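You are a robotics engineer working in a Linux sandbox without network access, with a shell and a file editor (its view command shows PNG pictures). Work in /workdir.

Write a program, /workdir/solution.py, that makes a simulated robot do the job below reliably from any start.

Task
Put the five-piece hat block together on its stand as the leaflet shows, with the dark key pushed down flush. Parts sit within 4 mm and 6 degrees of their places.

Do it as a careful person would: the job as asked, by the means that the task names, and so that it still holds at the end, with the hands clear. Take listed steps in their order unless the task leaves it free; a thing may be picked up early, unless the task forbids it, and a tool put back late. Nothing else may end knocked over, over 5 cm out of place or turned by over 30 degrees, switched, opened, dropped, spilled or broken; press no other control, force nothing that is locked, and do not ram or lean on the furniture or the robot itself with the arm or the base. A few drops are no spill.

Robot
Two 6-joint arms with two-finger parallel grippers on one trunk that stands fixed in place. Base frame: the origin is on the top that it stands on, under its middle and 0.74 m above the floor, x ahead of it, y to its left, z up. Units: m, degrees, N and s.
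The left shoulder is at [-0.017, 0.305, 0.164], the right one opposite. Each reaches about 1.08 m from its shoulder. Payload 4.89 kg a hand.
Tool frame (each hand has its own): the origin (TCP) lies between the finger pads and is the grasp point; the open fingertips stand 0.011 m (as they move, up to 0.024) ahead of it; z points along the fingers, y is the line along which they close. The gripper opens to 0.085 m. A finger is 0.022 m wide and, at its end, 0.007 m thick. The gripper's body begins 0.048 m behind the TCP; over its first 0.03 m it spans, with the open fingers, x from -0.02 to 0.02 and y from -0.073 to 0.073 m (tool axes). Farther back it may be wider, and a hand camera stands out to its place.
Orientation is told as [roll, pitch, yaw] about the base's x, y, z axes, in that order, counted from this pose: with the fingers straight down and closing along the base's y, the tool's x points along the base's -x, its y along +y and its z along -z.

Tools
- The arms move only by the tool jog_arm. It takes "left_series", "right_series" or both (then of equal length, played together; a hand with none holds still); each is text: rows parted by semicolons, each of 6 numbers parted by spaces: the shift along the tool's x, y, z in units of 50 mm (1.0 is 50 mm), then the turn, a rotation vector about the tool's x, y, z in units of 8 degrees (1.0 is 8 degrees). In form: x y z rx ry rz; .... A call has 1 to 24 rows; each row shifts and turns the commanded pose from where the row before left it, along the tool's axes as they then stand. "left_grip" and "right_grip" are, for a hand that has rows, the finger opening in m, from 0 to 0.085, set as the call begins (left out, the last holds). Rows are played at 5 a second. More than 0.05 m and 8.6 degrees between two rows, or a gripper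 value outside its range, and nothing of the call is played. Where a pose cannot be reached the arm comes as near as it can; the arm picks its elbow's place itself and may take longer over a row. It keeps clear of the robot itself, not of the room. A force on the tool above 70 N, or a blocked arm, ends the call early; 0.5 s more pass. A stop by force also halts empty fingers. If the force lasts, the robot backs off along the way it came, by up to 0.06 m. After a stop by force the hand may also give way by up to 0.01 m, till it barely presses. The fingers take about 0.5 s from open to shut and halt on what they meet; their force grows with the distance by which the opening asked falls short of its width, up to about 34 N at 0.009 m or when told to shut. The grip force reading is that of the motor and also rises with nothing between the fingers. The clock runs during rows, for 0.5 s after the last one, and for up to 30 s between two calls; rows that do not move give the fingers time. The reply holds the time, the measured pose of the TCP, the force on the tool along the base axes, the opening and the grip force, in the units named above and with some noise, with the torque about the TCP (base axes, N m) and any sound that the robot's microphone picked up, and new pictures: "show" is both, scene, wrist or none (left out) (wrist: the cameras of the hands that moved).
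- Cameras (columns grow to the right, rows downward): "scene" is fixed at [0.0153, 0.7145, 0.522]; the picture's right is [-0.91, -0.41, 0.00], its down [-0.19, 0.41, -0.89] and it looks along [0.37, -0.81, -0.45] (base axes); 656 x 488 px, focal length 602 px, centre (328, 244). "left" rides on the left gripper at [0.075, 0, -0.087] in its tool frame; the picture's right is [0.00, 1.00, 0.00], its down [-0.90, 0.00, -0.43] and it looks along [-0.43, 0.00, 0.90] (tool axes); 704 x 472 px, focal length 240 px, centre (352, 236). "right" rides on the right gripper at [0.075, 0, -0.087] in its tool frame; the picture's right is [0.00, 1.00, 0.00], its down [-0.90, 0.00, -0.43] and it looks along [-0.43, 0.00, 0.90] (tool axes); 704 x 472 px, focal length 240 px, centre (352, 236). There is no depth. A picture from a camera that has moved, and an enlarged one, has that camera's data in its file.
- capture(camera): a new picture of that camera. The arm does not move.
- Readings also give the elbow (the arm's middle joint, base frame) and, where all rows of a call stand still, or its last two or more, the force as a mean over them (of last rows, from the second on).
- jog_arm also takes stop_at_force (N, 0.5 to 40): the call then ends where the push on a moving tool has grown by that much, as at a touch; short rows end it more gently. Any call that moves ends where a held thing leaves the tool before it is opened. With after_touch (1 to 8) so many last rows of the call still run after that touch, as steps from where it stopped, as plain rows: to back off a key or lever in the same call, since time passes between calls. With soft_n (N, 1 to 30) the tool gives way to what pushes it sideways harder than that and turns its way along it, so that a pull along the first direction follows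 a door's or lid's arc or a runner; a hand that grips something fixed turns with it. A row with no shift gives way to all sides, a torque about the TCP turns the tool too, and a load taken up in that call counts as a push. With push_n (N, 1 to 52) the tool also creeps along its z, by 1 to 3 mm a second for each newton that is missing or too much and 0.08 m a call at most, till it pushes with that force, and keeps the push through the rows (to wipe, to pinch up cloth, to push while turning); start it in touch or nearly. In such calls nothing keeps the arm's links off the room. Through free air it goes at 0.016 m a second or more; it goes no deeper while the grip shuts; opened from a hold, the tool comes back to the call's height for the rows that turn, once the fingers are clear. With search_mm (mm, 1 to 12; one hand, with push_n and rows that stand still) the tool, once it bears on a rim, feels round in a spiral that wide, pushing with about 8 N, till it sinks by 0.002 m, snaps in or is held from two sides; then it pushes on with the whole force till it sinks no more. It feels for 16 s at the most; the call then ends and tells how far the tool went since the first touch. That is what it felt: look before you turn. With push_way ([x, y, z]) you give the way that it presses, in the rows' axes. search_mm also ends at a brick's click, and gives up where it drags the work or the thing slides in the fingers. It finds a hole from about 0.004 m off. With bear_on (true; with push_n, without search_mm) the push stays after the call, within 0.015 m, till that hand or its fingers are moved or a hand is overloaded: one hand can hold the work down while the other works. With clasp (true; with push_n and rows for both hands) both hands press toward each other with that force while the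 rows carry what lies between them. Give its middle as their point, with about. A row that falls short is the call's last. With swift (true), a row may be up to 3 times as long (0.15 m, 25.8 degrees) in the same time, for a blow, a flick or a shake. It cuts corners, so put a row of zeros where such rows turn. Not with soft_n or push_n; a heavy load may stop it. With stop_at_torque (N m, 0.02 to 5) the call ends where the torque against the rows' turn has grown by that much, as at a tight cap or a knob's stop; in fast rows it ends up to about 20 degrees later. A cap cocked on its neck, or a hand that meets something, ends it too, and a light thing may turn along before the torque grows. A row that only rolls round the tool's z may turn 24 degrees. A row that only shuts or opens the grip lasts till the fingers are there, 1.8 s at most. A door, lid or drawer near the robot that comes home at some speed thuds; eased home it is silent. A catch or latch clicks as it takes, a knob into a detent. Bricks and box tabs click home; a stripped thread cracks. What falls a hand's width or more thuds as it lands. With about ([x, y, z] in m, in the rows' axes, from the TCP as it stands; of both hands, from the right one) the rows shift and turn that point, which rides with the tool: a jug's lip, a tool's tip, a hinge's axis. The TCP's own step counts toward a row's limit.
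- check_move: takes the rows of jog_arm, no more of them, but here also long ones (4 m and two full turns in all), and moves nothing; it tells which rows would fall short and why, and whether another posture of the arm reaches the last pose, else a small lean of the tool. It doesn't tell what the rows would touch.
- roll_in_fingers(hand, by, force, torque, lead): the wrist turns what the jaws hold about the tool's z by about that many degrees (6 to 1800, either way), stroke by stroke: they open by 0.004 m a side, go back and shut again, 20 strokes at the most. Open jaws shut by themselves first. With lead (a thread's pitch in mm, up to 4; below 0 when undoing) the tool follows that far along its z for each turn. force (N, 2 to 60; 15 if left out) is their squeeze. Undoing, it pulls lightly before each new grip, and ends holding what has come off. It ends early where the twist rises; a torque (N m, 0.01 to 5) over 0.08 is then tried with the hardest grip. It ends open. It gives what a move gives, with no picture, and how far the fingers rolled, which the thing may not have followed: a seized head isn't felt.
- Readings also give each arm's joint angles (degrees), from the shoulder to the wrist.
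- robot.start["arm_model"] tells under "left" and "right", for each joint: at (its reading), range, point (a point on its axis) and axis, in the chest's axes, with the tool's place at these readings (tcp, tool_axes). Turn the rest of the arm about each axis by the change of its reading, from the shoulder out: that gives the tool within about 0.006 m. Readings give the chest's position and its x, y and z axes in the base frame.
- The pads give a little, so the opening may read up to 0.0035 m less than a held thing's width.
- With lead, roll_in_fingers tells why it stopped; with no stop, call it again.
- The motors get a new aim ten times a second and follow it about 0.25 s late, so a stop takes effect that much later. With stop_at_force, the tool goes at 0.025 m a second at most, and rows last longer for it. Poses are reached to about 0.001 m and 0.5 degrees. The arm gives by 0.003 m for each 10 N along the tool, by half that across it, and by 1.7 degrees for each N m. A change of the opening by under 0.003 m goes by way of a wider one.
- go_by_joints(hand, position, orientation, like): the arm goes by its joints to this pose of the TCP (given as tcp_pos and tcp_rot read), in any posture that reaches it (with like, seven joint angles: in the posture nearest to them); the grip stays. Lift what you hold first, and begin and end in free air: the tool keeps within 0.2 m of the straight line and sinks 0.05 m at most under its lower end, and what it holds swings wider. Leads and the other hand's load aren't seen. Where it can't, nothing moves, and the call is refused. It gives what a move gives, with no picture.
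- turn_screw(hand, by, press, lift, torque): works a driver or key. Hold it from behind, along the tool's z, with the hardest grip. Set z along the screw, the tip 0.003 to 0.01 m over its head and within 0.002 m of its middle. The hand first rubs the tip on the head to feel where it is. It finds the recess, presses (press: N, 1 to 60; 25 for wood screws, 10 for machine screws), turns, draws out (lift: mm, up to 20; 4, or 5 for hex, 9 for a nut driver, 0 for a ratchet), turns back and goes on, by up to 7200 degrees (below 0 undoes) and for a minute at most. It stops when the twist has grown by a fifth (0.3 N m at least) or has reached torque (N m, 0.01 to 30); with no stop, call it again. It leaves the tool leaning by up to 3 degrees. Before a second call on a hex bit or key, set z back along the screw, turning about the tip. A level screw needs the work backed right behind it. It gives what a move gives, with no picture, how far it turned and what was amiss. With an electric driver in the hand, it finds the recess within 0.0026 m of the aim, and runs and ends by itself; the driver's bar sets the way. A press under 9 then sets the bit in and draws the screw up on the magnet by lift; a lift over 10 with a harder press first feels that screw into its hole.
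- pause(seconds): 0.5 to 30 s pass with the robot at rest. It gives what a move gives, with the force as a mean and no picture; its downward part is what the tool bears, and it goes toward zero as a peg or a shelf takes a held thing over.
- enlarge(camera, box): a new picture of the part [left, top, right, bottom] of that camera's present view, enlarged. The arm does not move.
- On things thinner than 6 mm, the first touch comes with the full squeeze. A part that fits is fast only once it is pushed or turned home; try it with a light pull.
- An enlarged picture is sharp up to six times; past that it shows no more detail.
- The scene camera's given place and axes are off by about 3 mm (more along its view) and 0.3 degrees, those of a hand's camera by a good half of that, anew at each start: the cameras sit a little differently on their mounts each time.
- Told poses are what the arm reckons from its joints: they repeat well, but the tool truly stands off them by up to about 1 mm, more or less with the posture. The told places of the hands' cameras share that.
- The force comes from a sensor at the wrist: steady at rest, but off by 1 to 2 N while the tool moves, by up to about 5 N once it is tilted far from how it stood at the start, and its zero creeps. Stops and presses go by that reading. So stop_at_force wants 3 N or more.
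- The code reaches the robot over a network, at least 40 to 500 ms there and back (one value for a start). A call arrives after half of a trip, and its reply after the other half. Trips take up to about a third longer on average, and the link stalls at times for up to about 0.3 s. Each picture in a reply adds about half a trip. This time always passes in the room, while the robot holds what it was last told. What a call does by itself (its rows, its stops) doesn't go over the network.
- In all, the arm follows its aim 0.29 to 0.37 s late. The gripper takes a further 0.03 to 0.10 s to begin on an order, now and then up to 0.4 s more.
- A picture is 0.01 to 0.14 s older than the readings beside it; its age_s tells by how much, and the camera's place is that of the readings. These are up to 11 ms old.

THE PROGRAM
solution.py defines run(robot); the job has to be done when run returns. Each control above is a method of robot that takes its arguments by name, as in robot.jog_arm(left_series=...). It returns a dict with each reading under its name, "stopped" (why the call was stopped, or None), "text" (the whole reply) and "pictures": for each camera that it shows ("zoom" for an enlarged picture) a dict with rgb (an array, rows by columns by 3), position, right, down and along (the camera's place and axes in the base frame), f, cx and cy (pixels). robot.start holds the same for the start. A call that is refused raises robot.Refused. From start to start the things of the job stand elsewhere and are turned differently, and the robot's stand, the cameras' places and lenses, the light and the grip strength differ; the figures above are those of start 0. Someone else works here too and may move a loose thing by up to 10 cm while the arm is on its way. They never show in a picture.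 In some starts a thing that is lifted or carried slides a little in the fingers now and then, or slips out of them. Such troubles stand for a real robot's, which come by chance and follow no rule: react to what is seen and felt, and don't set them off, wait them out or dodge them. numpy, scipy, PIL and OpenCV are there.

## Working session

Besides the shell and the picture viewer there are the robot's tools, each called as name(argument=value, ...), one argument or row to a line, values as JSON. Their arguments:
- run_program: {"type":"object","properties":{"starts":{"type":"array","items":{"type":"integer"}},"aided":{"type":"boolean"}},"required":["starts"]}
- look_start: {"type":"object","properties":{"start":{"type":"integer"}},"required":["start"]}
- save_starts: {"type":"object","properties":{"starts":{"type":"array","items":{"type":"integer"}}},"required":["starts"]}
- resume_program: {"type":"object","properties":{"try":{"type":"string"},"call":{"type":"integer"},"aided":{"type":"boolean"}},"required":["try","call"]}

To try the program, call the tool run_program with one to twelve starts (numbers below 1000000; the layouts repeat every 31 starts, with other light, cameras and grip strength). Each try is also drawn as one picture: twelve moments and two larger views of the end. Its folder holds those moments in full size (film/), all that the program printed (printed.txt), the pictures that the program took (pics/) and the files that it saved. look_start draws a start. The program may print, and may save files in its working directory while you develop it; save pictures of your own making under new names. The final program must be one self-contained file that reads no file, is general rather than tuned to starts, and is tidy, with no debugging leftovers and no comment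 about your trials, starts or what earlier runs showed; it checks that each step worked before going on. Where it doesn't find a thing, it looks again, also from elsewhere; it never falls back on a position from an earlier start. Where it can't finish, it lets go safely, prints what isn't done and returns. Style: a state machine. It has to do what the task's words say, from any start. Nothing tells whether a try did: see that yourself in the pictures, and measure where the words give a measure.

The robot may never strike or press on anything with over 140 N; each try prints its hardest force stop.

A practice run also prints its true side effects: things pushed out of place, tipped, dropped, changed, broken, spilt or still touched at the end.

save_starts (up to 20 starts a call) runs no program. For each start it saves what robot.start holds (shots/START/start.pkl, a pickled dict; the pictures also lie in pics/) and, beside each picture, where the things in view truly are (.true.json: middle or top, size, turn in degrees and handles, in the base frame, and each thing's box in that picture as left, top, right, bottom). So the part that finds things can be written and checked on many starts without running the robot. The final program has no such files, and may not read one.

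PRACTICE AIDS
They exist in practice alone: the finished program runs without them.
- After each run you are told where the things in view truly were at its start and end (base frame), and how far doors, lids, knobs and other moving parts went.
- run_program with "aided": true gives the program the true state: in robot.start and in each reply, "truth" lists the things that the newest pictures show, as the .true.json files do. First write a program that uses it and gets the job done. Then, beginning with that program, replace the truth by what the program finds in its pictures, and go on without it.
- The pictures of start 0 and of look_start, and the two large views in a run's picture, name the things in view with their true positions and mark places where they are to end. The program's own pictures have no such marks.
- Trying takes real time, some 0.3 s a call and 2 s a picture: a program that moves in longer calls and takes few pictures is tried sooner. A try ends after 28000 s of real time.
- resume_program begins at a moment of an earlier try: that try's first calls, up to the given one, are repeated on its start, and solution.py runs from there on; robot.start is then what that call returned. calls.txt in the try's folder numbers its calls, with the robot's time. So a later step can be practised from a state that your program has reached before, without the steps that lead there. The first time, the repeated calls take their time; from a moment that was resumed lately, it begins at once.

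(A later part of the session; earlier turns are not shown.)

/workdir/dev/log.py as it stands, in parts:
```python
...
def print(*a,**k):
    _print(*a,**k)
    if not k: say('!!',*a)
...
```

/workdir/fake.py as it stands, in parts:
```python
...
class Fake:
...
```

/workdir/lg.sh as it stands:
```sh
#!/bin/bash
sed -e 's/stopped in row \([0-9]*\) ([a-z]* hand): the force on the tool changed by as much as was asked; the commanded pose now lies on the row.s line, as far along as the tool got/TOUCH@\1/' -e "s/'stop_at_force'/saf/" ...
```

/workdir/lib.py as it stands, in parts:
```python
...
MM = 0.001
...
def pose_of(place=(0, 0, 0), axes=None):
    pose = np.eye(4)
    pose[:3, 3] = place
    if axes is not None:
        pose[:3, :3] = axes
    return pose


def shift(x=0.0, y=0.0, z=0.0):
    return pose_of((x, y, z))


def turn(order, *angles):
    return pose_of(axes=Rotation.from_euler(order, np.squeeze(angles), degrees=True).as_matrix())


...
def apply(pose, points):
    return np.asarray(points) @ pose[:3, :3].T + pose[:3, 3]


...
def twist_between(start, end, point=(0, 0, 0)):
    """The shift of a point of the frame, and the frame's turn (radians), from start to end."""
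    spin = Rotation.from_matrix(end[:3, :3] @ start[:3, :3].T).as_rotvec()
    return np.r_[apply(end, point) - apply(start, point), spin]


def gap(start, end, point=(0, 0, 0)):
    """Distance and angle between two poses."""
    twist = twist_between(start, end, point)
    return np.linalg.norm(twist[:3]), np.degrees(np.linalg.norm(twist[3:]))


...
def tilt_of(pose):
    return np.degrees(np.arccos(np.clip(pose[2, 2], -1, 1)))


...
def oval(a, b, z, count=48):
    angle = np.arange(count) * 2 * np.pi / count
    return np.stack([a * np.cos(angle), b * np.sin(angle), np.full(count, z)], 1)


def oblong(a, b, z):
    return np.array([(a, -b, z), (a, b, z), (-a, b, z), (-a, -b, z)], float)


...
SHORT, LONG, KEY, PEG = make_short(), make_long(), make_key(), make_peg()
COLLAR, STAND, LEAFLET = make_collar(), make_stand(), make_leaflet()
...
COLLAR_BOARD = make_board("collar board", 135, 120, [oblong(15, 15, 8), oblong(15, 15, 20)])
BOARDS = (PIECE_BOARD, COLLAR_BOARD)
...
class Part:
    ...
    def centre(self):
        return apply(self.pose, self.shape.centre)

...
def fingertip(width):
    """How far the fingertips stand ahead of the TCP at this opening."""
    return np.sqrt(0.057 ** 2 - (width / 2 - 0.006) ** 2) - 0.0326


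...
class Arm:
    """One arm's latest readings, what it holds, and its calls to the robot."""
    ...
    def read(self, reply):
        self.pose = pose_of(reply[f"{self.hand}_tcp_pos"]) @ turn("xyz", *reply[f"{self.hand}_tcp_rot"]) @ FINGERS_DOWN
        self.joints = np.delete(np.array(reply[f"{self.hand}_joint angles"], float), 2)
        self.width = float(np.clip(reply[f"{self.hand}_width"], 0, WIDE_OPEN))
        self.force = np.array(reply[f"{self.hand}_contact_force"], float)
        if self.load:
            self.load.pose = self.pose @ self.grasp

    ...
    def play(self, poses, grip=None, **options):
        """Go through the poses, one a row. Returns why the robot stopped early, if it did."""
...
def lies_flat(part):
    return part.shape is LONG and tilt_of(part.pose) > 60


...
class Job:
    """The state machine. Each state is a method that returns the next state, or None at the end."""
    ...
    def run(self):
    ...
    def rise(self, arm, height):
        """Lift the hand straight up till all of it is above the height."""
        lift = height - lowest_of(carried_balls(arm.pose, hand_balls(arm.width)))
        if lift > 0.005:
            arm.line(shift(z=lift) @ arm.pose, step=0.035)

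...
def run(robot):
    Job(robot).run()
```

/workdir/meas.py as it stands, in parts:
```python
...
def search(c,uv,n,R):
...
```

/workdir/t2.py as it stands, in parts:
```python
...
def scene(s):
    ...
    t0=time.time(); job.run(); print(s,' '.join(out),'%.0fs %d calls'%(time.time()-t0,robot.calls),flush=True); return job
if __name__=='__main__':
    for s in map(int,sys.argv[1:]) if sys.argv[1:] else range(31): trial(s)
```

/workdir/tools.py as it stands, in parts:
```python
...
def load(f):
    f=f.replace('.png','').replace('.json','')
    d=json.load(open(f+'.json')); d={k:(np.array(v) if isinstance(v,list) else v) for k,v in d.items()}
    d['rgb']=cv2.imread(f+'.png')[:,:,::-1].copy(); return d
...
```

View /workdir/runs/021_start32/film.png

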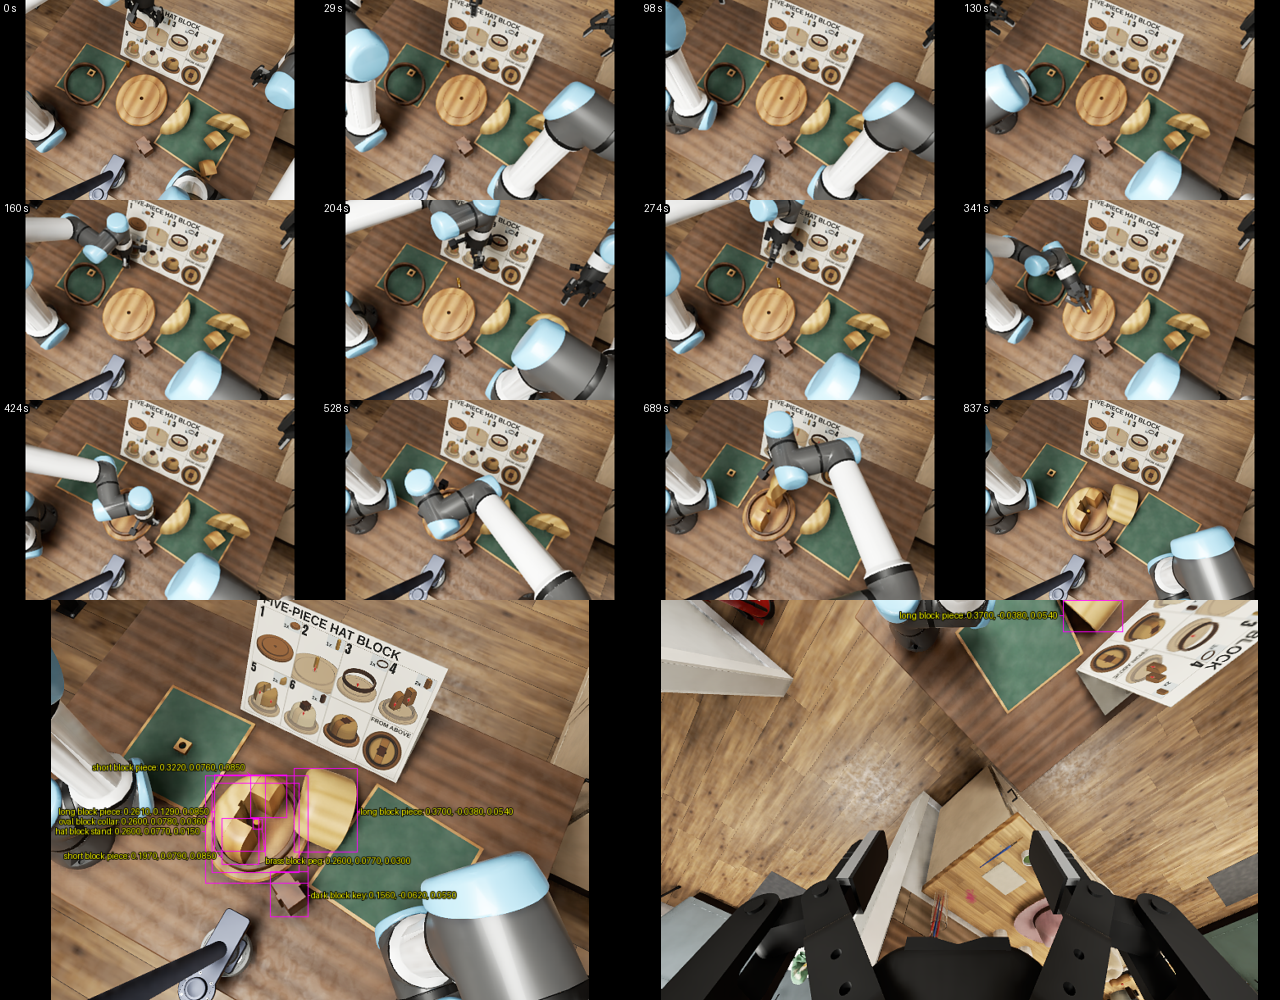

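```bash
cd /workdir; ./lg.sh 021_start32 | cut -c1-200 | grep -v -E "play .* grip|^ at call" | sed -n '14,90p'; echo ...; ./lg.sh 021_start32 | cut -c1-200 | grep -v -E "^ plan .* None"| tail -42
```

```text
== choose real 344s cpu 49s
 plan left peg 12 ('seat', '(467.9 203.8 57.8|-180.0 1.4 -127.5)', '(346.1 59.2 6.1|0.0 0.0 29.8)', 'cost 0.6', 0.041999999999999996) 0.8s
== prepare real 345s cpu 50s
 fit#0 [13, 14]
 peg q0.72/0.23 (468.6 202.9 1.0|-0.1 -0.0 52.9) d [ 0.2 -1.5 0.5] [-1.2 0.8 0.4]
 confirm#1 True sta0.77/3.2 col0.60/4.2 col0.56/2.7 peg0.57/4.5
 plan left peg 12 ('seat', '(468.5 202.9 58.3|-179.9 -0.1 -60.6)', '(346.1 59.2 6.1|-0.0 0.0 -60.2)', 'cost 0.3', 0.041999999999999996) 0.7s
== approach real 373s cpu 51s
 fit#2 [16]
 peg q0.61/0.11 (467.8 202.4 1.0|0.0 -0.1 -30.5) d [-0.8 -0.5 -0. ] [0.1 0. 0.1]
== take real 381s cpu 51s
 play left 12 {saf: 6} -> None tcp [467.9 202.6 58.9] miss [0.2 0.2 0.6] F [ 0.8 0.1 -0.3] w 0.042
== carry real 394s cpu 51s
 play left 11 {} -> stopped in row 11 (left hand): the held thing left the tool; the commanded pose is now the measured one tcp [363.9 73.4 119.2] miss [17.9 14.3 -2.9] F [ 0.7 0.1 -0.8] w 0.0
 call 69 joints [ 32.1 2.9 122.5 125.4 90.3 125.3]
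!! Setback: the left arm was stopped on its way: stopped in row 11 (left hand): the held thing left the tool; the commanded pose is now the measured one
== recover real 398s cpu 51s
!! The peg is not where it was.
== review real 407s cpu 51s
!! The stand is not where it was.
 confirm#3 False lea0.92/2.5 sta0.02/31.8 lon0.64/21.6 lon0.69/20.0 pie0.80/22.8 col0.64/12.2 col0.67/9.9 sho0.76/16.7 sho0.70/17.0 key0.60/37.5
== find real 441s cpu 53s
 search stand 4 (258.7 78.5 0.0|0.0 0.0 -0.7) [259. 79. 15.] m0.54 1.3s
 search peg 4 (394.5 101.3 4.3|74.0 81.3 113.5) [413. 116. 5.] m0.30 0.5s
 search peg 3 (394.6 97.5 4.0|-0.3 85.7 40.4) [413. 113. 6.] m0.39 0.4s
== choose real 513s cpu 60s
 plan left peg 12 ('seat', '(436.4 133.4 26.9|-180.0 -35.7 -139.3)', '(258.7 78.5 6.0|-0.0 -0.0 179.3)', 'cost 9.2', 0.041999999999999996) 0.5s
== prepare real 514s cpu 60s
 fit#4 [28, 29, 30]
 peg q0.78/0.41 (392.0 98.9 9.9|94.7 -87.4 124.0) d [-2. 0.8 4. ] [-4.9 1.9 -2.1]
 confirm#5 True sta0.82/3.6 col0.57/4.4 col0.61/3.3 peg0.55/5.3
 plan left peg 12 ('seat', '(432.4 131.3 28.2|-180.0 -30.2 -141.3)', '(258.7 78.5 6.0|0.0 -0.0 59.3)', 'cost 9.6', 0.041999999999999996) 0.4s
== approach real 559s cpu 62s
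 fit#6 [32]
 peg q0.73/0.14 (391.9 99.5 10.2|180.0 -89.7 38.6) d [-0.1 0.6 0.2] [-0. 0. -0.2]
== take real 572s cpu 62s
 play left 12 {saf: 6} -> None tcp [431.9 131.8 28.3] miss [-0.5 0. -0.1] F [1.3 1.3 0.6] w 0.042
== carry real 585s cpu 62s
== put real 602s cpu 62s
 fit#7 [33]
 peg q0.58/0.10 (258.9 79.9 65.5|0.4 -0.1 59.2) d [-0.1 0.5 0.5] [ 0.3 0.6 -0. ]
 stand q0.65/0.60 (262.4 78.7 0.0|0.0 0.0 -0.7) d [ 3.7 0.2 -0. ] [-0. 0. -0.]
 play left 5 {saf: 6} -> None tcp [271.3 95.2 89.1] miss [-0.5 -0.1 -0.4] F [2.3 2.6 0. ] w 0.0156
 fit#8 [34]
 peg q0.56/0.10 (261.4 78.5 38.1|0.7 0.7 59.7) d [-0.1 0.2 0.2] [-0.1 0.7 -0. ]
 stand q0.68/0.59 (262.2 79.5 0.0|0.0 0.0 -0.7) d [-0.3 0.8 -0. ] [-0. 0. -0.]
 play left 1 {saf: 8} -> None tcp [270.8 95.7 89.2] miss [-0.4 -0.2 -0.2] F [2.2 2.8 0.1] w 0.0156
 play left 2 {saf: 8} -> None tcp [271.4 96.2 84.7] miss [0.2 0.3 0.3] F [ 2.4 2.4 -0.1] w 0.0156
 play left 18 {saf: 6, 'soft_n': 4} -> TOUCH@16 tcp [271.4 95.3 56.9] miss [-0.1 -0.9 7.6] F [1.4 3.2 1.8] w 0.0156
== release real 628s cpu 63s
== check real 632s cpu 63s
 fit#9 [35, 36]
 stand q0.77/2.85 (259.7 78.3 0.0|0.0 0.0 -0.9) d [-2.5 -1.3 0. ] [ 0. -0. -0.1]
 peg q0.56/0.16 (259.8 77.7 5.8|0.1 0.5 59.5) d [-2.4 -0.9 -0.2] [0. 0. 0.]
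 confirm#10 True sta0.74/12.1 col0.59/5.1 col0.49/8.5 peg0.45/3.2
== choose real 653s cpu 64s
 plan left collar 1 ('seat', '(351.2 273.9 41.6|178.9 1.0 -132.7)', '(259.7 78.3 24.0|0.0 0.0 -0.9)', 'cost 1.1', 0.038) 0.1s
== prepare real 653s cpu 64s
 fit#11 [38, 39]
 collar q0.60/2.78 (287.5 332.7 11.4|0.3 -0.4 47.5) d [ 0.3 -0.9 2.4] [-1. -0.3 0.2]
 confirm#12 True sta0.62/9.3 lon0.61/2.6 col0.76/5.0 col0.47/13.3 sho0.45/3.8 key0.64/11.1 peg0.45/3.2
 plan left collar 1 ('seat', '(351.6 273.7 45.4|179.7 0.4 -132.5)', '(259.7 78.3 24.0|0.0 0.0 -0.9)', 'cost 1.0', 0.038) 0.1s
== approach real 673s cpu 64s
 fit#13 [41]
 collar q0.64/1.22 (286.3 330.7 11.3|0.7 -0.6 46.5) d [-1.2 -2.1 -0.1] [ 0.4 0.2 -1. ]
== take real 685s cpu 64s
 play left 12 {saf: 6} -> None tcp [349.8 270.3 44.2] miss [ 0.4 0. -0.5] F [-0.2 -0.4 0.1] w 0.0384
== carry real 698s cpu 64s
== put real 705s cpu 65s
 fit#14 [42]
 collar q0.62/0.86 (257.6 77.8 69.4|0.3 0.7 -0.7) d [-1.1 0.1 -3.5] [0.1 0.7 0.4]
 stand q0.74/0.81 (258.4 77.5 0.1|0.0 0.0 -0.9) d [-1.3 -0.8 0. ] [ 0. 0. -0.1]
 play left 5 {saf: 6} -> None tcp [257.5 -9.8 78.5] miss [ 0. 0.1 -0.2] F [ 0.6 0.5 -0.9] w 0.0128
 fit#15 [43]
 collar q0.62/0.85 (257.6 77.5 39.8|0.1 -0.3 -0.5) d [-0.7 0.1 -0.2] [0.1 0.1 0.2]
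 stand q0.72/0.55 (257.6 77.8 0.1|0.0 0.0 -1.1) d [-0.8 0.3 0. ] [ 0. 0. -0.2]
 play left 1 {saf: 8} -> None tcp [257.1 -8.9 79.1] miss [ 0.4 0.7 -0. ] F [ 1. 0. -0.9] w 0.0128
...
 stand q0.77/1.52 (259.3 76.1 0.2|-0.0 -0.0 -1.1) d [ 0.5 -0.5 0. ] [-0. 0. -0.2]
 peg q0.42/0.07 (259.4 75.2 5.7|0.2 0.4 60.1) d [ 0.7 -0.7 0. ] [ 0. 0. -0.1]
 collar q0.61/1.43 (259.7 76.3 24.1|0.3 0.0 0.1) d [ 0.6 -0.5 0.1] [ 0.3 0.1 -0.2]
 short q0.78/0.52 (259.6 76.8 30.4|0.0 -0.1 179.4) d [ 0.8 -0.5 0.3] [-0. -0.1 0.2]
 short q0.82/0.73 (259.0 75.9 30.1|0.0 -0.1 -0.8) d [ 0.7 -0.5 -0. ] [0.1 0. 0. ]
 long p q0.79/0.71 (259.7 76.4 30.0|-0.1 -0.1 -1.0) d [ 0.5 -0.7 -0.3] [-0.2 -0.1 -0.1]
 confirm#40 True sta0.65/5.8 lon0.63/3.5 lon0.79/5.5 pie0.67/2.1 col0.60/4.9 col0.55/6.5 sho0.74/5.3 sho0.74/5.3 key0.63/10.1
 at call 411
== choose real 1111s cpu 79s
 plan right long piece 1 ('seat', '(325.1 -135.3 93.4|-179.4 0.2 164.6)', '(259.3 76.1 30.2|0.0 0.0 178.9)', 'cost 0.5', 0.082) 0.1s
== prepare real 1112s cpu 79s
 fit#41 [76, 77]
 long p q0.79/1.16 (338.9 -89.1 9.3|0.2 0.0 164.6) d [ 0.5 -1.5 -0.9] [ 0.4 0.1 -0.1]
 confirm#42 True sta0.59/4.6 lon0.62/4.5 lon0.69/4.2 pie0.77/2.6 col0.53/5.3 sho0.67/3.5 sho0.73/7.1 key0.58/10.1 peg0.36/3.2
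 plan right long piece 1 ('seat', '(325.7 -137.0 92.4|-179.8 0.0 164.6)', '(259.3 76.1 30.2|0.0 0.0 178.9)', 'cost 0.4', 0.082) 0.1s
== approach real 1128s cpu 80s
 play right 3 {} grip 0.082 -> None tcp [242.1 -81.4 171.1] miss [ 0. -0.1 0. ] F [-0.3 -0.1 0.3] w 0.082
 fit#43 [79]
 long p q0.78/0.41 (337.6 -89.2 9.1|0.3 0.0 164.5) d [-1.4 0. -0.1] [-0.1 -0. -0.1]
 at call 426
== take real 1137s cpu 80s
 play right 12 {saf: 6} -> None tcp [ 324. -137.6 91.9] miss [-0.2 -0.7 -0.5] F [-0.2 0.4 0. ] w 0.082
 play right 1 {} grip 0.060 -> None tcp [ 324.2 -136.8 92.2] miss [ 0. -0.1 0. ] F [-0.5 0. -0.3] w 0.06
 play right 3 {} grip 0.000 -> None tcp [ 324.3 -136.5 92.4] miss [0.1 0.3 0.2] F [0.1 0.5 0.1] w 0.0552
== carry real 1147s cpu 80s
 play right 10 {} -> stopped in row 10 (right hand): the held thing left the tool; the commanded pose is now the measured one tcp [276.2 -24.6 159.2] miss [ 18.4 -26.2 -4. ] F [-0.3 0. -0.1] w 0.0
 call 434 joints [ 44.2 -1.6 120.1 118.1 90.3 48.1]
!! Setback: the right arm was stopped on its way: stopped in row 10 (right hand): the held thing left the tool; the commanded pose is now the measured one
 at call 434
== recover real 1151s cpu 80s
!! The long piece is not where it was.
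 play right 3 {} grip 0.012 -> None tcp [276.3 -25. 159.4] miss [0. 0. 0.] F [-0.1 1. -0.4] w 0.012
 play right 3 {} grip 0.085 -> None tcp [276.6 -24.4 229.7] miss [0.2 0. 0. ] F [ 0.2 0.5 -0.7] w 0.0848
== review real 1157s cpu 80s
 confirm#44 True lea0.89/3.1 sta0.53/25.3 lon0.63/17.9 pie0.60/15.4 col0.52/20.0 col0.51/28.2 sho0.67/19.0 sho0.69/20.0 key0.62/38.0 peg0.46/6.0
== find real 1181s cpu 82s
 search long piece 4 (374.2 -68.3 -12.4|65.3 -3.1 -164.6) [370. -40. 57.] m0.53 1.2s
 at call 464
== choose real 1206s cpu 84s
!! There is no way to take the long piece.
== finish real 1207s cpu 84s
!! Not done, still to be put in place: long piece, key.
```

```bash
cd /workdir && cat > st.py <<'E'
import sys,re,glob
for d in sys.argv[1:]:
    L=open(d+'/log.txt').read().split('\n'); out=[]
    for i,l in enumerate(L):
        if l.startswith('== carry'):
            seg=[]
            for m in L[i+1:]:
                if m.startswith(('== release','== recover','== carry')): break
                seg.append(m)
            w=re.findall(r'w (0\.\d+)',L[i-1]); w=float(w[0])*1000 if w else 0
            fits=[re.search(r'^ +(\w+).* d \[(.*?)\] \[(.*?)\]',seg[k+1]) for k,m in enumerate(seg) if 'fit#' in m]
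            s='%s w%.1f'%(fits[0].group(1)[:3] if fits else '?',w)
            s+=' '+','.join('%s'%f.group(2).split()[2] for f in fits)
            s+=''.join(' SLID'+m.split('SLID')[1].split(']')[0]+']' for m in seg if 'SLID' in m)
            if any('Setback' in m for m in seg): s+=' DROP'
            out.append(s)
    print(d.split('_')[-1],' | '.join(out))
E
python3 st.py runs/018_* runs/021_*; python3 -c "import mujoco" ; python3 -c "import pybullet"
```

```text
start0 peg w15.9 -1.8,-0.8 | ? w12.7  DROP | ? w12.7  DROP | col w12.7 -2.4,0.4 | sho w43.2 1.2,-0. | sho w43.2 1.,0.1 | lon w55.1 1.3,-0.3 SLID [-0.5  3.5 10.7] | ? w54.3  DROP | lon w54.8 -1.4,-0.4 SLID [ 0.7 -4.2  8.3] | key w62.9 1.3,0.2
start4 peg w15.6 0.2,0.1 | col w12.7 0.5,0. | sho w43.2 0.3,-0.1 | key w54.0 0.6,0.1 | sho w43.2 0.3,0.9 | lon w55.3 -1.5,0.2 | lon w55.3 -1.6,0.1 | key w62.8 -2.3,0.2
start6 peg w15.9 1.2,0.4 | col w12.3 -1.5,0.1 | sho w43.2 0.1,0.1 | sho w43.2 -1.,0.9 | lon w55.2 0.8,-0.2
start32 ? w15.6  DROP | peg w15.6 0.5,0.2 | col w12.8 -3.5,-0.2 | sho w43.2 -3.,1.3 | sho w43.2 -1.1,-0.2,-5.6,0.1 | lon w55.6 -2.1,0.1 | ? w55.2  DROP
start36 peg w16.0 -1.1,0. | col w12.8 -1.3,-0.3 SLID [ 1.4 -0.9  3.4] | sho w43.2 -5.1,-0.1 | sho w43.2 -11.5,-0.2 | lon w55.2 -1.7,-0.2 | lon w55.2 -3.6,-0.2 | key w63.2 -7.1,-0.2
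start37 peg w15.9 -1.,0.7 | ? w12.9  DROP | col w12.9 -6.1,-0.2 | sho w43.3 -2.8,-0. | sho w43.3 -1.8,-0.3 | lon w55.5 -4.9,-0.1 | lon w55.5 -0.7,-0.1 | key w63.3 -2.8,-0.1
start41 peg w16.1 -1.2,-0.2 | col w12.9 -0.3,0.6 | sho w43.2 -0.8,-0.5 | sho w58.4 -0.4,0.5 | lon w55.7 -0.5,-0.2 | lon w55.7 -5.9,-0. | key w62.8 -0.7,0.3
start42 peg w16.0 -2.,-0.3 | ? w12.9  DROP | col w12.9 -2.5,0.1 | sho w43.1 -7.1,-0. | sho w43.1 -0.4,-0.1 | lon w55.7 -0.2,-0.7 | lon w55.7 -6.9,-0.2 | key w62.7 0.3,-0.1
start44 peg w15.9 -1.6,-0.3 | col w12.9 -3.5,0. | sho w43.2 -0.5,0. | sho w43.2 0.1,0. | sho w43.2 -0.5,0.2 | lon w55.2 0.3,-0.2 | lon w55.5 -0.5,-0. | key w62.7 0.5,0.4 | key w62.7 -0.7,0.1
start47 peg w16.1 -0.2,0.1 | col w12.9 -0.7,0.4 | sho w43.2 0.4,0.6 | sho w43.2 0.4,-0.7 | lon w55.7 0.8,-0.3 | lon w55.2 1.,0.2 | key w62.8 0.4,0.3
start48 peg w15.6 -0.,0.2 | col w12.7 -1.7,0.3 | sho w43.2 -2.1,-0.2 | sho w43.2 -3.,0.2 | lon w55.2 -2.2,-0.7 | lon w55.2 -2.4,-0.5 | lon w55.2 -2.3,0.2 | key w62.8 -2.1,0.2
start49 peg w15.8 -1.1,-0.5 | col w12.9 -1.,0. | sho w43.2 -0.3,-0.1 | sho w58.7 -0.1,0.3 | lon w55.4 -7.1,-0.5 | lon w55.4 0.1,0.1 | key w62.7 -2.9,-0.2
start52 peg w16.0 -3.,-0.9 | col w13.1 -2.4,0.1 | sho w43.2 -0.6,0.2 | sho w43.2 0.7,-1.5 | lon w55.7 -5.3,-0.4 | lon w55.7 -1.9,-0.1 | key w62.7 -5.3,-0.2
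start55 peg w15.5 0.6,-0.2 | col w12.7 -0.7,-0.1 | sho w43.2 1.9,-0. | sho w43.2 2.6,-0.3 | lon w55.5 2.5,0.1 | lon w55.5 2.9,0.4 | key w62.8 2.1,0.
start59 peg w15.8 0.5,0. | col w12.9 -0.2,-0.3 | sho w43.2 -3.,0.2 | sho w43.2 -2.4,0. | lon w55.1 -2.5,-0.4 | lon w55.1 -3.,0.2,-0.1,-0.1 | key w62.7 -2.2,0.Traceback (most recent call last):
  File "<string>", line 1, in <module>
    import pybullet
ModuleNotFoundError: No module named 'pybullet'
```

```bash
cd /workdir && cat fake.py; cat ds.py | head -60; ./lg.sh 021_start37 | cut -c1-200 | grep -A32 -m1 -E '^== shove' | grep -v -E "play .* grip|^ at call"
```

```text
"""kinematic stand-in for the robot, for checking plans offline"""
import pickle,json,numpy as np,lib
from lib import *
class Refused(Exception): pass
class Fake:
    Refused=Refused
    def __init__(s,n):
        s.start=pickle.load(open(f'/workdir/shots/{n}/start.pkl','rb')); s.r=dict(s.start); s.calls=0
        s.T={h:pose_of(s.r[h+'_tcp_pos'])@turn('xyz',*s.r[h+'_tcp_rot'])@FINGERS_DOWN for h in HANDS}
    def jog_arm(s,**k):
        s.calls+=1
        s.r['stopped']=None
        for h in HANDS:
            if h+'_series' in k:
                rows=[np.array(r.split(),float) for r in k[h+'_series'].split(';')]; assert 1<=len(rows)<=24
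                for r in rows:
                    assert np.linalg.norm(r[:3])<=1 and np.linalg.norm(r[3:])*8<=8.6,r
                    s.T[h]=s.T[h]@pose_of(r[:3]*.05,Rotation.from_rotvec(r[3:]*8,degrees=True).as_matrix())
                tr=s.job.transfer
                if 'soft_n' in k and tr.arm.load:
                    deep=tr.goal[2,3]-(s.T[h]@tr.arm.grasp)[2,3]
                    if deep>0: s.T[h]=shift(z=deep)@s.T[h]; s.r['stopped']='touch'
                s.r[h+'_tcp_pos']=s.T[h][:3,3]; s.r[h+'_tcp_rot']=Rotation.from_matrix((s.T[h]@inverse(FINGERS_DOWN))[:3,:3]).as_euler('xyz',degrees=True)
                s.r[h+'_joint angles']=np.insert(Kinematics(h).joints(s.T[h])[0],2,0)
                if h+'_grip' in k:
                    w=k[h+'_grip']; tr=s.job.transfer
                    s.r[h+'_width']=tr.thickness if w==0 and tr and tr.part.seat is None else w
        return dict(s.r)
    def capture(s,camera):
        p=dict(s.start['pictures'][camera]); C=s.T[camera]@CAMERA
        p['right'],p['down'],p['along'],p['position']=C[:3].T
        return {'pictures':{camera:p}}
    def enlarge(s,camera,box):
        return {'pictures':{'zoom':s.capture(camera)['pictures'][camera]}}
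"""survey datasets and truth"""
import pickle,json,glob,re,os,numpy as np,cv2
import lib
from lib import *
NAMES={'hat block stand':'stand','oval block collar':'collar','brass block peg':'peg','long block piece':'long piece','short block piece':'short piece','dark block key':'key','hat block leaflet':'leaflet','collar board':'collar board','block piece board':'piece board'}
EXTRA={1:[('key',None)],10:[('peg',None)],13:[('key',None)]}
def truth(s):
    th={}
    for c in ['scene','left','right']:
        for t in json.load(open(f'/workdir/shots/{s%31}/pics/000_{c}.true.json'))['things']:
            th[(t['name'],tuple(t['centre']))]=t
    return [dict(t,name=NAMES.get(t['name'],t['name'])) for t in th.values()]
SHAPES={x.name:x for x in (PEG,COLLAR,SHORT,LONG,KEY,STAND,LEAFLET,PIECE_BOARD,COLLAR_BOARD)}
_C={}
def data(run):
    if run not in _C:
        L=pickle.load(open(f'/workdir/runs/{run}/views.pkl','rb')); _C.clear(); _C[run]=L if isinstance(L,tuple) else (L,[])
    return _C[run]
def views(run,which=None):
    L=data(run)[0]; out=[]
    for k in (range(len(L)) if which is None else which):
        p=dict(L[k][0])
        if p['rgb'].ndim<3: p['rgb']=cv2.imdecode(p['rgb'],1)
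        out.append(View(p,L[k][1]))
    return out
def getfit(run,k,after=True):
    f=data(run)[1][k]
    return views(run,f['views']),{Part(SHAPES[n],b if after else a):fr for n,a,b,fr in f['parts']},[Part(SHAPES[n],T) for n,T in f['others']],f['k']
def truth_parts(s):
    out=[]
    for t in truth(s):
        sh=SHAPES[t['name']]; h=t['yaw']+(-90 if sh is LONG else 90); R=turn('z',h)
        if t['tilt']>45: R=R@(turn('x',90) if sh is not PEG else turn('y',t['tilt']))
        p=Part(sh,R); p.pose=pose_of(np.array(t['centre'])-p.centre)@R
        if sh is LEAFLET: p.pose=shift(*t['centre'][:2])@R
        if sh is COLLAR_BOARD: p.pose[2,3]=0
        out.append(p)
    return out
def draw(views,parts,out='v/m.png',cols=3,scale=0.8,crop=None):
    ims=[]
    for v in views:
        im=cv2.resize(v.rgb[:,:,::-1],None,fx=2,fy=2,interpolation=cv2.INTER_CUBIC)
        for p in parts:
            if p.pose is None: continue
            k=p.shape.edges_seen_from(apply(inverse(p.pose),v.eye)); X=apply(p.pose,p.shape.points[k]); ok=v.shows(X)
            for q in parts:
                if q is not p and q.pose is not None: ok&=~q.hides(X,v.eye)
            for u in v.project(X[ok])*2+0.5: cv2.circle(im,(int(u[0]*8),int(u[1]*8)),8,(255,255,0),-1,cv2.LINE_AA,3)
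        if crop is not None:
            u=v.project(np.array([crop[:3]]))[0]*2; h=int(2*v.focal*crop[3]/np.linalg.norm(v.eye-crop[:3]))
            im=cv2.getRectSubPix(im,(int(h*3),int(h*2)),tuple(np.clip(u,0,1400).astype(float)))
        ims.append(cv2.resize(im,(int(680*scale),int(480*scale)),interpolation=cv2.INTER_AREA))
    while len(ims)%cols: ims.append(ims[0]*0)
    cv2.imwrite(out,np.vstack([np.hstack(ims[i:i+cols]) for i in range(0,len(ims),cols)]))
== shove real 1242s cpu 97s
 play right 12 {saf: 6} -> None tcp [ 347.5 -339.6 30.8] miss [-0.1 -0.4 0.5] F [ 0.2 -0.2 -0.1] w 0.085
 play right 16 {saf: 12} -> None tcp [ 346.4 -401.2 31.1] miss [-0. 0. 0.8] F [0.3 1.4 0.8] w 0.085
== choose real 1252s cpu 97s
== prepare real 1252s cpu 97s
 fit#46 [86, 87, 88]
 long p q0.68/1.80 (345.0 -413.4 -20.3|90.1 0.3 -1.0) d [-0.4 -1.6 -0.6] [0.4 0.8 0.1]
 confirm#47 True lon0.64/5.2
== approach real 1278s cpu 98s
 fit#48 [90]
 long p q0.59/0.74 (346.6 -413.3 -20.4|89.9 0.3 -1.1) d [1.5 0.3 0.1] [-0.3 0. -0.1]
TIP right 1 5 [[0.99981, 0.00591, -0.01836, 0.34655], [-0.01838, 0.00174, -0.99983, -0.41333], [-0.00588, 0.99998, 0.00185, -0.02044], [0.0, 0.0, 0.0, 1.0]]
== tip_up real 1288s cpu 98s
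 play right 9 {saf: 6} -> None tcp [ 348. -411. 89.8] miss [0.8 0.2 0.3] F [-0.2 0.1 0.7] w 0.0355
 play right 8 {saf: 4} -> TOUCH@8 tcp [ 347.4 -411.4 79.9] miss [ 0.2 -0.2 4.4] F [ 0.5 -0.6 0.9] w 0.0355
 play right 24 {'push_n': 26} -> None tcp [ 348.8 -350.6 24.2] miss [ 0.6 -10.6 -10.2] F [ -6. -16.9 56.9] w 0.0381
 play right 11 {} -> stopped in row 11 (right hand): the held thing left the tool; the commanded pose is now the measured one tcp [ 349. -336.1 24.9] miss [ -0.1 2.1 -15. ] F [ 3.3 1.5 -1.2] w 0.0363
 call 465 joints [ 17.2 8.3 143.2 138.2 125.2 -67.9]
== find real 1302s cpu 98s
 search long piece 4 (345.0 -451.9 1.3|0.3 0.2 -0.9) [ 346. -401. 57.] m0.43 1.0s
== choose real 1330s cpu 100s
 plan right long piece 1 ('seat', '(346.1 -402.3 84.5|179.7 -0.2 179.1)', '(294.0 110.0 30.1|0.0 0.0 -0.1)', 'cost 1.6', 0.082) 0.1s
== prepare real 1330s cpu 100s
 fit#49 [95, 96]
 long p q0.83/1.16 (346.3 -454.2 1.0|0.1 0.1 -1.0) d [ 1.3 -2. -0.4] [-0.2 -0. -0. ]
 confirm#50 True sta0.41/2.8 lon0.37/2.4 lon0.79/6.9 pie0.64/5.8 col0.44/2.6 sho0.58/2.7 key0.49/10.5
 plan right long piece 1 ('seat', '(347.4 -404.3 84.1|179.9 -0.1 179.0)', '(294.0 110.0 30.1|0.0 0.0 -0.1)', 'cost 1.4', 0.082) 0.1s
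== approach real 1345s cpu 101s
```

```bash
cd /workdir && cat > phys.py <<'E'
"""my own rough physics model of the table (from measured geometry), for trying recoveries offline"""
import os
os.environ['OMP_NUM_THREADS']='1'; os.environ['OPENBLAS_NUM_THREADS']='1'
import mujoco,numpy as np
from lib import *
def hulls(shape):
    if shape is COLLAR:
        r=np.array([oval(95+d,81+d,z,24) for d,z in ((0,0),(12,0),(12,22),(10,24),(2,24),(0,22))])*MM
        return [r[:,np.arange(k,k+2)%24].reshape(-1,3) for k in range(24)]
    if shape is STAND:
        r=np.array([oval(94+d,80+d,z,24) for d,z in ((34,0),(34,18),(29,24),(0,24),(0,28),(-2,30))])*MM
        return [r[:3].reshape(-1,3),r[3:].reshape(-1,3)]
    if shape in BOARDS:
        a,b=shape.corners[:,:2].max(0)/MM
        return [np.vstack([oblong(a,b,0),oblong(a,b,8)])*MM]+([np.vstack([oblong(15,15,8),oblong(15,15,20)])*MM] if shape is COLLAR_BOARD else [])
    if shape is LEAFLET: return [np.vstack([shape.corners,oblong(97,210,0)*MM])]
    if shape is KEY:
        return [np.vstack([oblong(28.5,18.5,0),oblong(31.5,21.5,8),oblong(31.5,21.5,110)])*MM,np.vstack([oblong(6,24,0),oblong(6,27,8),oblong(6,27,110)])*MM]
    return [shape.corners]
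class World:
    def __init__(s,shapes,poses,mu=0.36):
        s.shapes=shapes; assets=[]; bodies=[]
        for i,sh in enumerate(shapes):
            g=''
            if sh is PEG: g='<geom type="cylinder" size=".008 .024" pos="0 0 .024" density="8400" condim="6" friction="%f .005 .0002"/>'%mu
            else:
                for k,h in enumerate(hulls(sh)):
                    assets.append('<mesh name="m%d_%d" vertex="%s"/>'%(i,k,' '.join('%.5f'%v for v in h.ravel())))
                    g+='<geom type="mesh" mesh="m%d_%d" density="%d"/>'%(i,k,60 if sh is LEAFLET else 550)
            if sh is STAND: g+='<geom name="peg" type="cylinder" size=".008 .012" pos="0 0 .042" contype="0" conaffinity="2" density="1"/>'
            bodies.append('<body name="b%d"><freejoint/>%s</body>'%(i,g))
        fing=''.join('<geom name="f%d" type="box" size=".011 .0035 .019" rgba=".1 .1 .1 1" contype="4" conaffinity="0"/><geom name="g%d" type="box" size=".011 .012 .012" rgba=".1 .1 .1 1" contype="4" conaffinity="0"/>'%(k,k) for k in (0,1))
        xml=f'''<mujoco><option timestep="0.002" cone="elliptic" impratio="5"><flag multiccd="enable"/></option>
        <default><geom friction="{mu} .005 .0001" solref=".006 1" conaffinity="5"/></default><asset>{''.join(assets)}</asset><worldbody>
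        <geom type="box" size=".6 .55 .02" pos=".25 0 -.02"/><geom type="plane" size="3 3 .1" pos="0 0 -.74"/>
        <geom type="cylinder" size=".075 .1" pos=".06 -.42 .1"/><geom type="cylinder" size=".075 .1" pos=".06 .42 .1"/><geom type="cylinder" size=".045 .04" pos="0 0 .04"/>
        {''.join(bodies)}
        <body name="hand" gravcomp="1" pos="0 0 2"><freejoint/><inertial pos="0 0 0" mass="1" diaginertia=".01 .01 .01"/>{fing}</body></worldbody></mujoco>'''
        s.m=mujoco.MjModel.from_xml_string(xml); s.d=mujoco.MjData(s.m); s.n=len(shapes); s.aim=shift(z=2); s.force=np.zeros(3)
        for i,p in enumerate(poses): s.set(i,p)
        s.set(s.n,s.aim); s.fingers(.085)
    def set(s,i,T,v=(0,0,0,0,0,0)):
        s.d.qpos[7*i:7*i+7]=np.r_[T[:3,3],Rotation.from_matrix(T[:3,:3]).as_quat(scalar_first=True)]; s.d.qvel[6*i:6*i+6]=v
    def get(s,i):
        q=s.d.qpos[7*i:7*i+7]; return pose_of(q[:3],Rotation.from_quat(q[3:],scalar_first=True).as_matrix())
    def fingers(s,w):
        for k,y in enumerate((1,-1)):
            s.m.geom('f%d'%k).pos=(0,y*(w/2+.0035),fingertip(w)-.019); s.m.geom('g%d'%k).pos=(0,y*(w/2+.015),fingertip(w)-.052)
        s.m.body_bvhadr[-1]=-1
    def peg(s,on): s.m.geom('peg').conaffinity=5 if on else 2
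    def step(s,t,hand=False):
        i=s.n
        for _ in range(int(t/.002)):
            if hand:
                e=twist_between(s.get(i),s.aim); v=s.d.qvel[6*i:6*i+6]; R=s.get(i)[:3,:3]
                s.force=-10000*e[:3]
                s.d.xfrc_applied[-1]=np.r_[10000*e[:3]-150*v[:3],100*e[3:]-1.5*R@v[3:]]
            else: s.d.xfrc_applied[-1]=0
            mujoco.mj_step(s.m,s.d)
    def settle(s,most=4):
        for k in range(int(most/.2)):
            s.step(.2)
            v=np.abs(s.d.qvel[:6*s.n].reshape(-1,6)); v=v[np.abs(s.d.qpos[0:7*s.n:7])<1.5]
            if k>1 and v[:,:3].max()<.003 and v[:,3:].max()<.06: break
def sketch(parts,size=380,box=(-.05,.7,-.56,.5),extra=()):
    """two painter's views of the parts"""
    col={PEG:(40,200,230),COLLAR:(40,60,110),SHORT:(90,170,220),LONG:(120,200,240),KEY:(50,50,90),STAND:(80,140,200),LEAFLET:(230,230,230)}
    out=[]
    for V in (turn('z',90)[:3,:3],(turn('x',-60)@turn('z',90))[:3,:3]):
        faces=[]; c=np.array([(box[0]+box[1])/2,(box[2]+box[3])/2,0]); k=size/(box[3]-box[2])
        for p in parts:
            if p.pose is None: continue
            for h in hulls(p.shape):
                X=(apply(p.pose,h)-c)@V.T; H=ConvexHull(X)
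                for t,e in zip(H.simplices,H.equations):
                    if e[2]>0: faces.append((X[t,2].mean()-(9 if p.shape in BOARDS else 5-X[:,2].max() if p.shape is STAND else 0),X[t,:2],np.array(col.get(p.shape,(80,130,70)))*(.65+.35*(e[:3]@(.4,.3,.86)))))
        im=np.full((int(size*(.72 if not out else .5)),size,3),170,np.uint8)
        for _,t,cc in sorted(faces,key=lambda f:f[0]): cv2.fillConvexPoly(im,np.int32((t*(k,-k)+(size/2,im.shape[0]*(.5 if not out else .6)))*8),cc.tolist(),cv2.LINE_8,3)
        out.append(im)
    return np.vstack(out)
def sheet(ims,out='v/m.png',cols=5):
    ims=list(ims)
    while len(ims)%cols: ims.append(ims[0]*0)
    cv2.imwrite(out,np.vstack([np.hstack(ims[i:i+cols]) for i in range(0,len(ims),cols)]))
E
cat > drops.py <<'E'
"""samples where parts land when they leave the fingers on their way; saves the scenes"""
from t2 import *
from phys import *
import lib
def record(n):
    T=scene(n); robot=fake.Fake(n); job=Job(robot); cell=job.cell; robot.job=job
    for th in cell.things:
        m=[p for p in T if p.shape is th.shape]
        if m: th.pose=m[0].pose; T.remove(m[0])
    if any(p.pose is None for p in job.parts) or job.leaflet.pose is None or any(lies_flat(p) for p in job.parts): return []
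    for arm in cell.arms: job.rise(arm,0.33)
    paths=[]; play=Arm.play
    def spy(arm,poses,grip=None,**o):
        if arm.load and not o and grip is None and gap(arm.pose,poses[-1])[0]>.005:
            if not paths or paths[-1][3] is not job.transfer: paths.append((cell.things.index(arm.load),[(t.pose,t.seat) for t in cell.things],[],job.transfer))
            paths[-1][2].extend(p@arm.grasp for p in poses)
        return play(arm,poses,grip,**o)
    Arm.play=spy; lib.print=lambda *a:0
    try: job.run()
    finally: Arm.play=play
    return [p[:3] for p in paths]
ORDER=[t.shape for t in Job(fake.Fake(0)).cell.things]
def world(state):
    W=World(ORDER,[shift(3+i*.5,3,-.73) if p is None or (ORDER[i] is PEG and s is not None) else p for i,(p,s) in enumerate(state)])
    W.peg(state[-1][1] is not None); return W
if __name__=='__main__':
    rng=np.random.default_rng(int(sys.argv[1])); out=[]
    for n in map(int,sys.argv[2:]):
        for i,state,path in record(n):
            W=world(state); q0=W.d.qpos.copy()
            for rep in range(6 if ORDER[i] is LONG else 4):
                k=rng.integers(2,len(path)); W.d.qpos[:]=q0; W.d.qvel[:]=0
                W.set(i,path[k],np.r_[(path[k]-path[k-1])[:3,3]/.2,rng.normal(size=3)*.7]); W.settle()
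                new=[(p if p is None or (ORDER[j] is PEG and s is not None) else W.get(j),s) for j,(p,s) in enumerate(state)]
                out.append((n,i,new,state))
        print(n,len(out),flush=True)
    pickle.dump(out,open('v/drops%s.pkl'%sys.argv[1],'wb'))
E
(timeout 570 python3 drops.py 0 0 3 5 9 12 16 18 21 25 28 > o1.txt 2>&1 & timeout 570 python3 drops.py 1 4 8 11 17 19 23 26 29 30 > o2.txt 2>&1; wait); tail -n 3 o1.txt o2.txt
```

```text
==> o1.txt <==
    mask = cv2.resize(np.uint8(np.isinf(view.robot_depth)), view.size, interpolation=cv2.INTER_NEAREST)
                                        ^^^^^^^^^^^^^^^^
AttributeError: 'V' object has no attribute 'robot_depth'

==> o2.txt <==
26 228
29 260
30 292
```

```bash
cd /workdir && head -20 o1.txt; cat > t8.py <<'E'
from drops import *
D=pickle.load(open('v/drops1.pkl','rb'))
import collections
C=collections.Counter(); ims=[]
for n,i,new,old in D:
    sh=ORDER[i]; T=new[i][0]; p=Part(sh,T); t=tilt_of(T)
    moved=[ORDER[j].name for j in range(len(new)) if j!=i and new[j][0] is not None and (gap(new[j][0],old[j][0])[0]>.004 or gap(new[j][0],old[j][0])[1]>5)]
    on=np.hypot(*(p.centre-new[1][0][:3,3])[:2])<.1
    k=(sh.name,'floor' if p.centre[2]<-.05 else '0' if t<8 else '<25' if t<25 else '<80' if t<80 else '90' if t<97 else '>97','onstand' if on else '','moved' if moved else '')
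    C[k]+=1
    if sh is LONG and t>25: ims.append(sketch([Part(s,q) for s,(q,_) in zip(ORDER,new)],300))
for k in sorted(C): print(k,C[k])
sheet(ims[:20])
E
python3 t8.py
```

```text
0 32
3 64
5 96
9 128
12 160
16 192
18 224
Traceback (most recent call last):
  File "/workdir/drops.py", line 29, in <module>
    for i,state,path in record(n):
                        ~~~~~~^^^
  File "/workdir/drops.py", line 19, in record
    try: job.run()
         ~~~~~~~^^
  File "/workdir/lib.py", line 1422, in run
    state = state()
  File "/workdir/lib.py", line 1520, in find
    pose, merit = Search(views, self.known).best(thing.shape, spots.min(0) - 0.05, spots.max(0) + 0.05)
                  ~~~~~~^^^^^^^^^^^^^^^^^^^
  File "/workdir/lib.py", line 646, in __init__
('collar', '0', '', '') 15
('collar', '0', '', 'moved') 11
('collar', '0', 'onstand', '') 1
('collar', '0', 'onstand', 'moved') 3
('collar', '<25', '', '') 2
('collar', '<25', '', 'moved') 1
('collar', '<25', 'onstand', '') 2
('collar', '<25', 'onstand', 'moved') 1
('key', '0', '', '') 10
('key', '0', '', 'moved') 4
('key', '0', 'onstand', '') 1
('key', '90', '', '') 20
('key', '<80', '', '') 2
('key', '>97', '', '') 3
('long piece', '0', '', '') 23
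('long piece', '0', 'onstand', '') 25
('long piece', '0', 'onstand', 'moved') 1
('long piece', '90', '', '') 17
('long piece', '90', '', 'moved') 19
('long piece', '<25', '', '') 5
('long piece', '<80', '', '') 5
('long piece', '<80', '', 'moved') 5
('long piece', '>97', '', '') 4
('long piece', '>97', '', 'moved') 2
('long piece', 'floor', '', '') 2
('peg', '0', '', '') 1
('peg', '0', 'onstand', '') 3
('peg', '0', 'onstand', 'moved') 1
('peg', '90', '', '') 5
('peg', '90', '', 'moved') 5
('peg', '90', 'onstand', '') 8
('peg', '90', 'onstand', 'moved') 8
('peg', '<80', '', '') 3
('peg', '>97', '', 'moved') 2
('short piece', '0', '', '') 7
('short piece', '0', '', 'moved') 8
('short piece', '0', 'onstand', '') 5
('short piece', '0', 'onstand', 'moved') 4
('short piece', '90', '', '') 21
('short piece', '90', '', 'moved') 10
('short piece', '90', 'onstand', '') 1
('short piece', '90', 'onstand', 'moved') 2
('short piece', '<25', '', '') 2
('short piece', '<80', '', '') 1
('short piece', '<80', '', 'moved') 3
('short piece', '<80', 'onstand', '') 1
('short piece', '<80', 'onstand', 'moved') 6
('short piece', '>97', '', 'moved') 1
```

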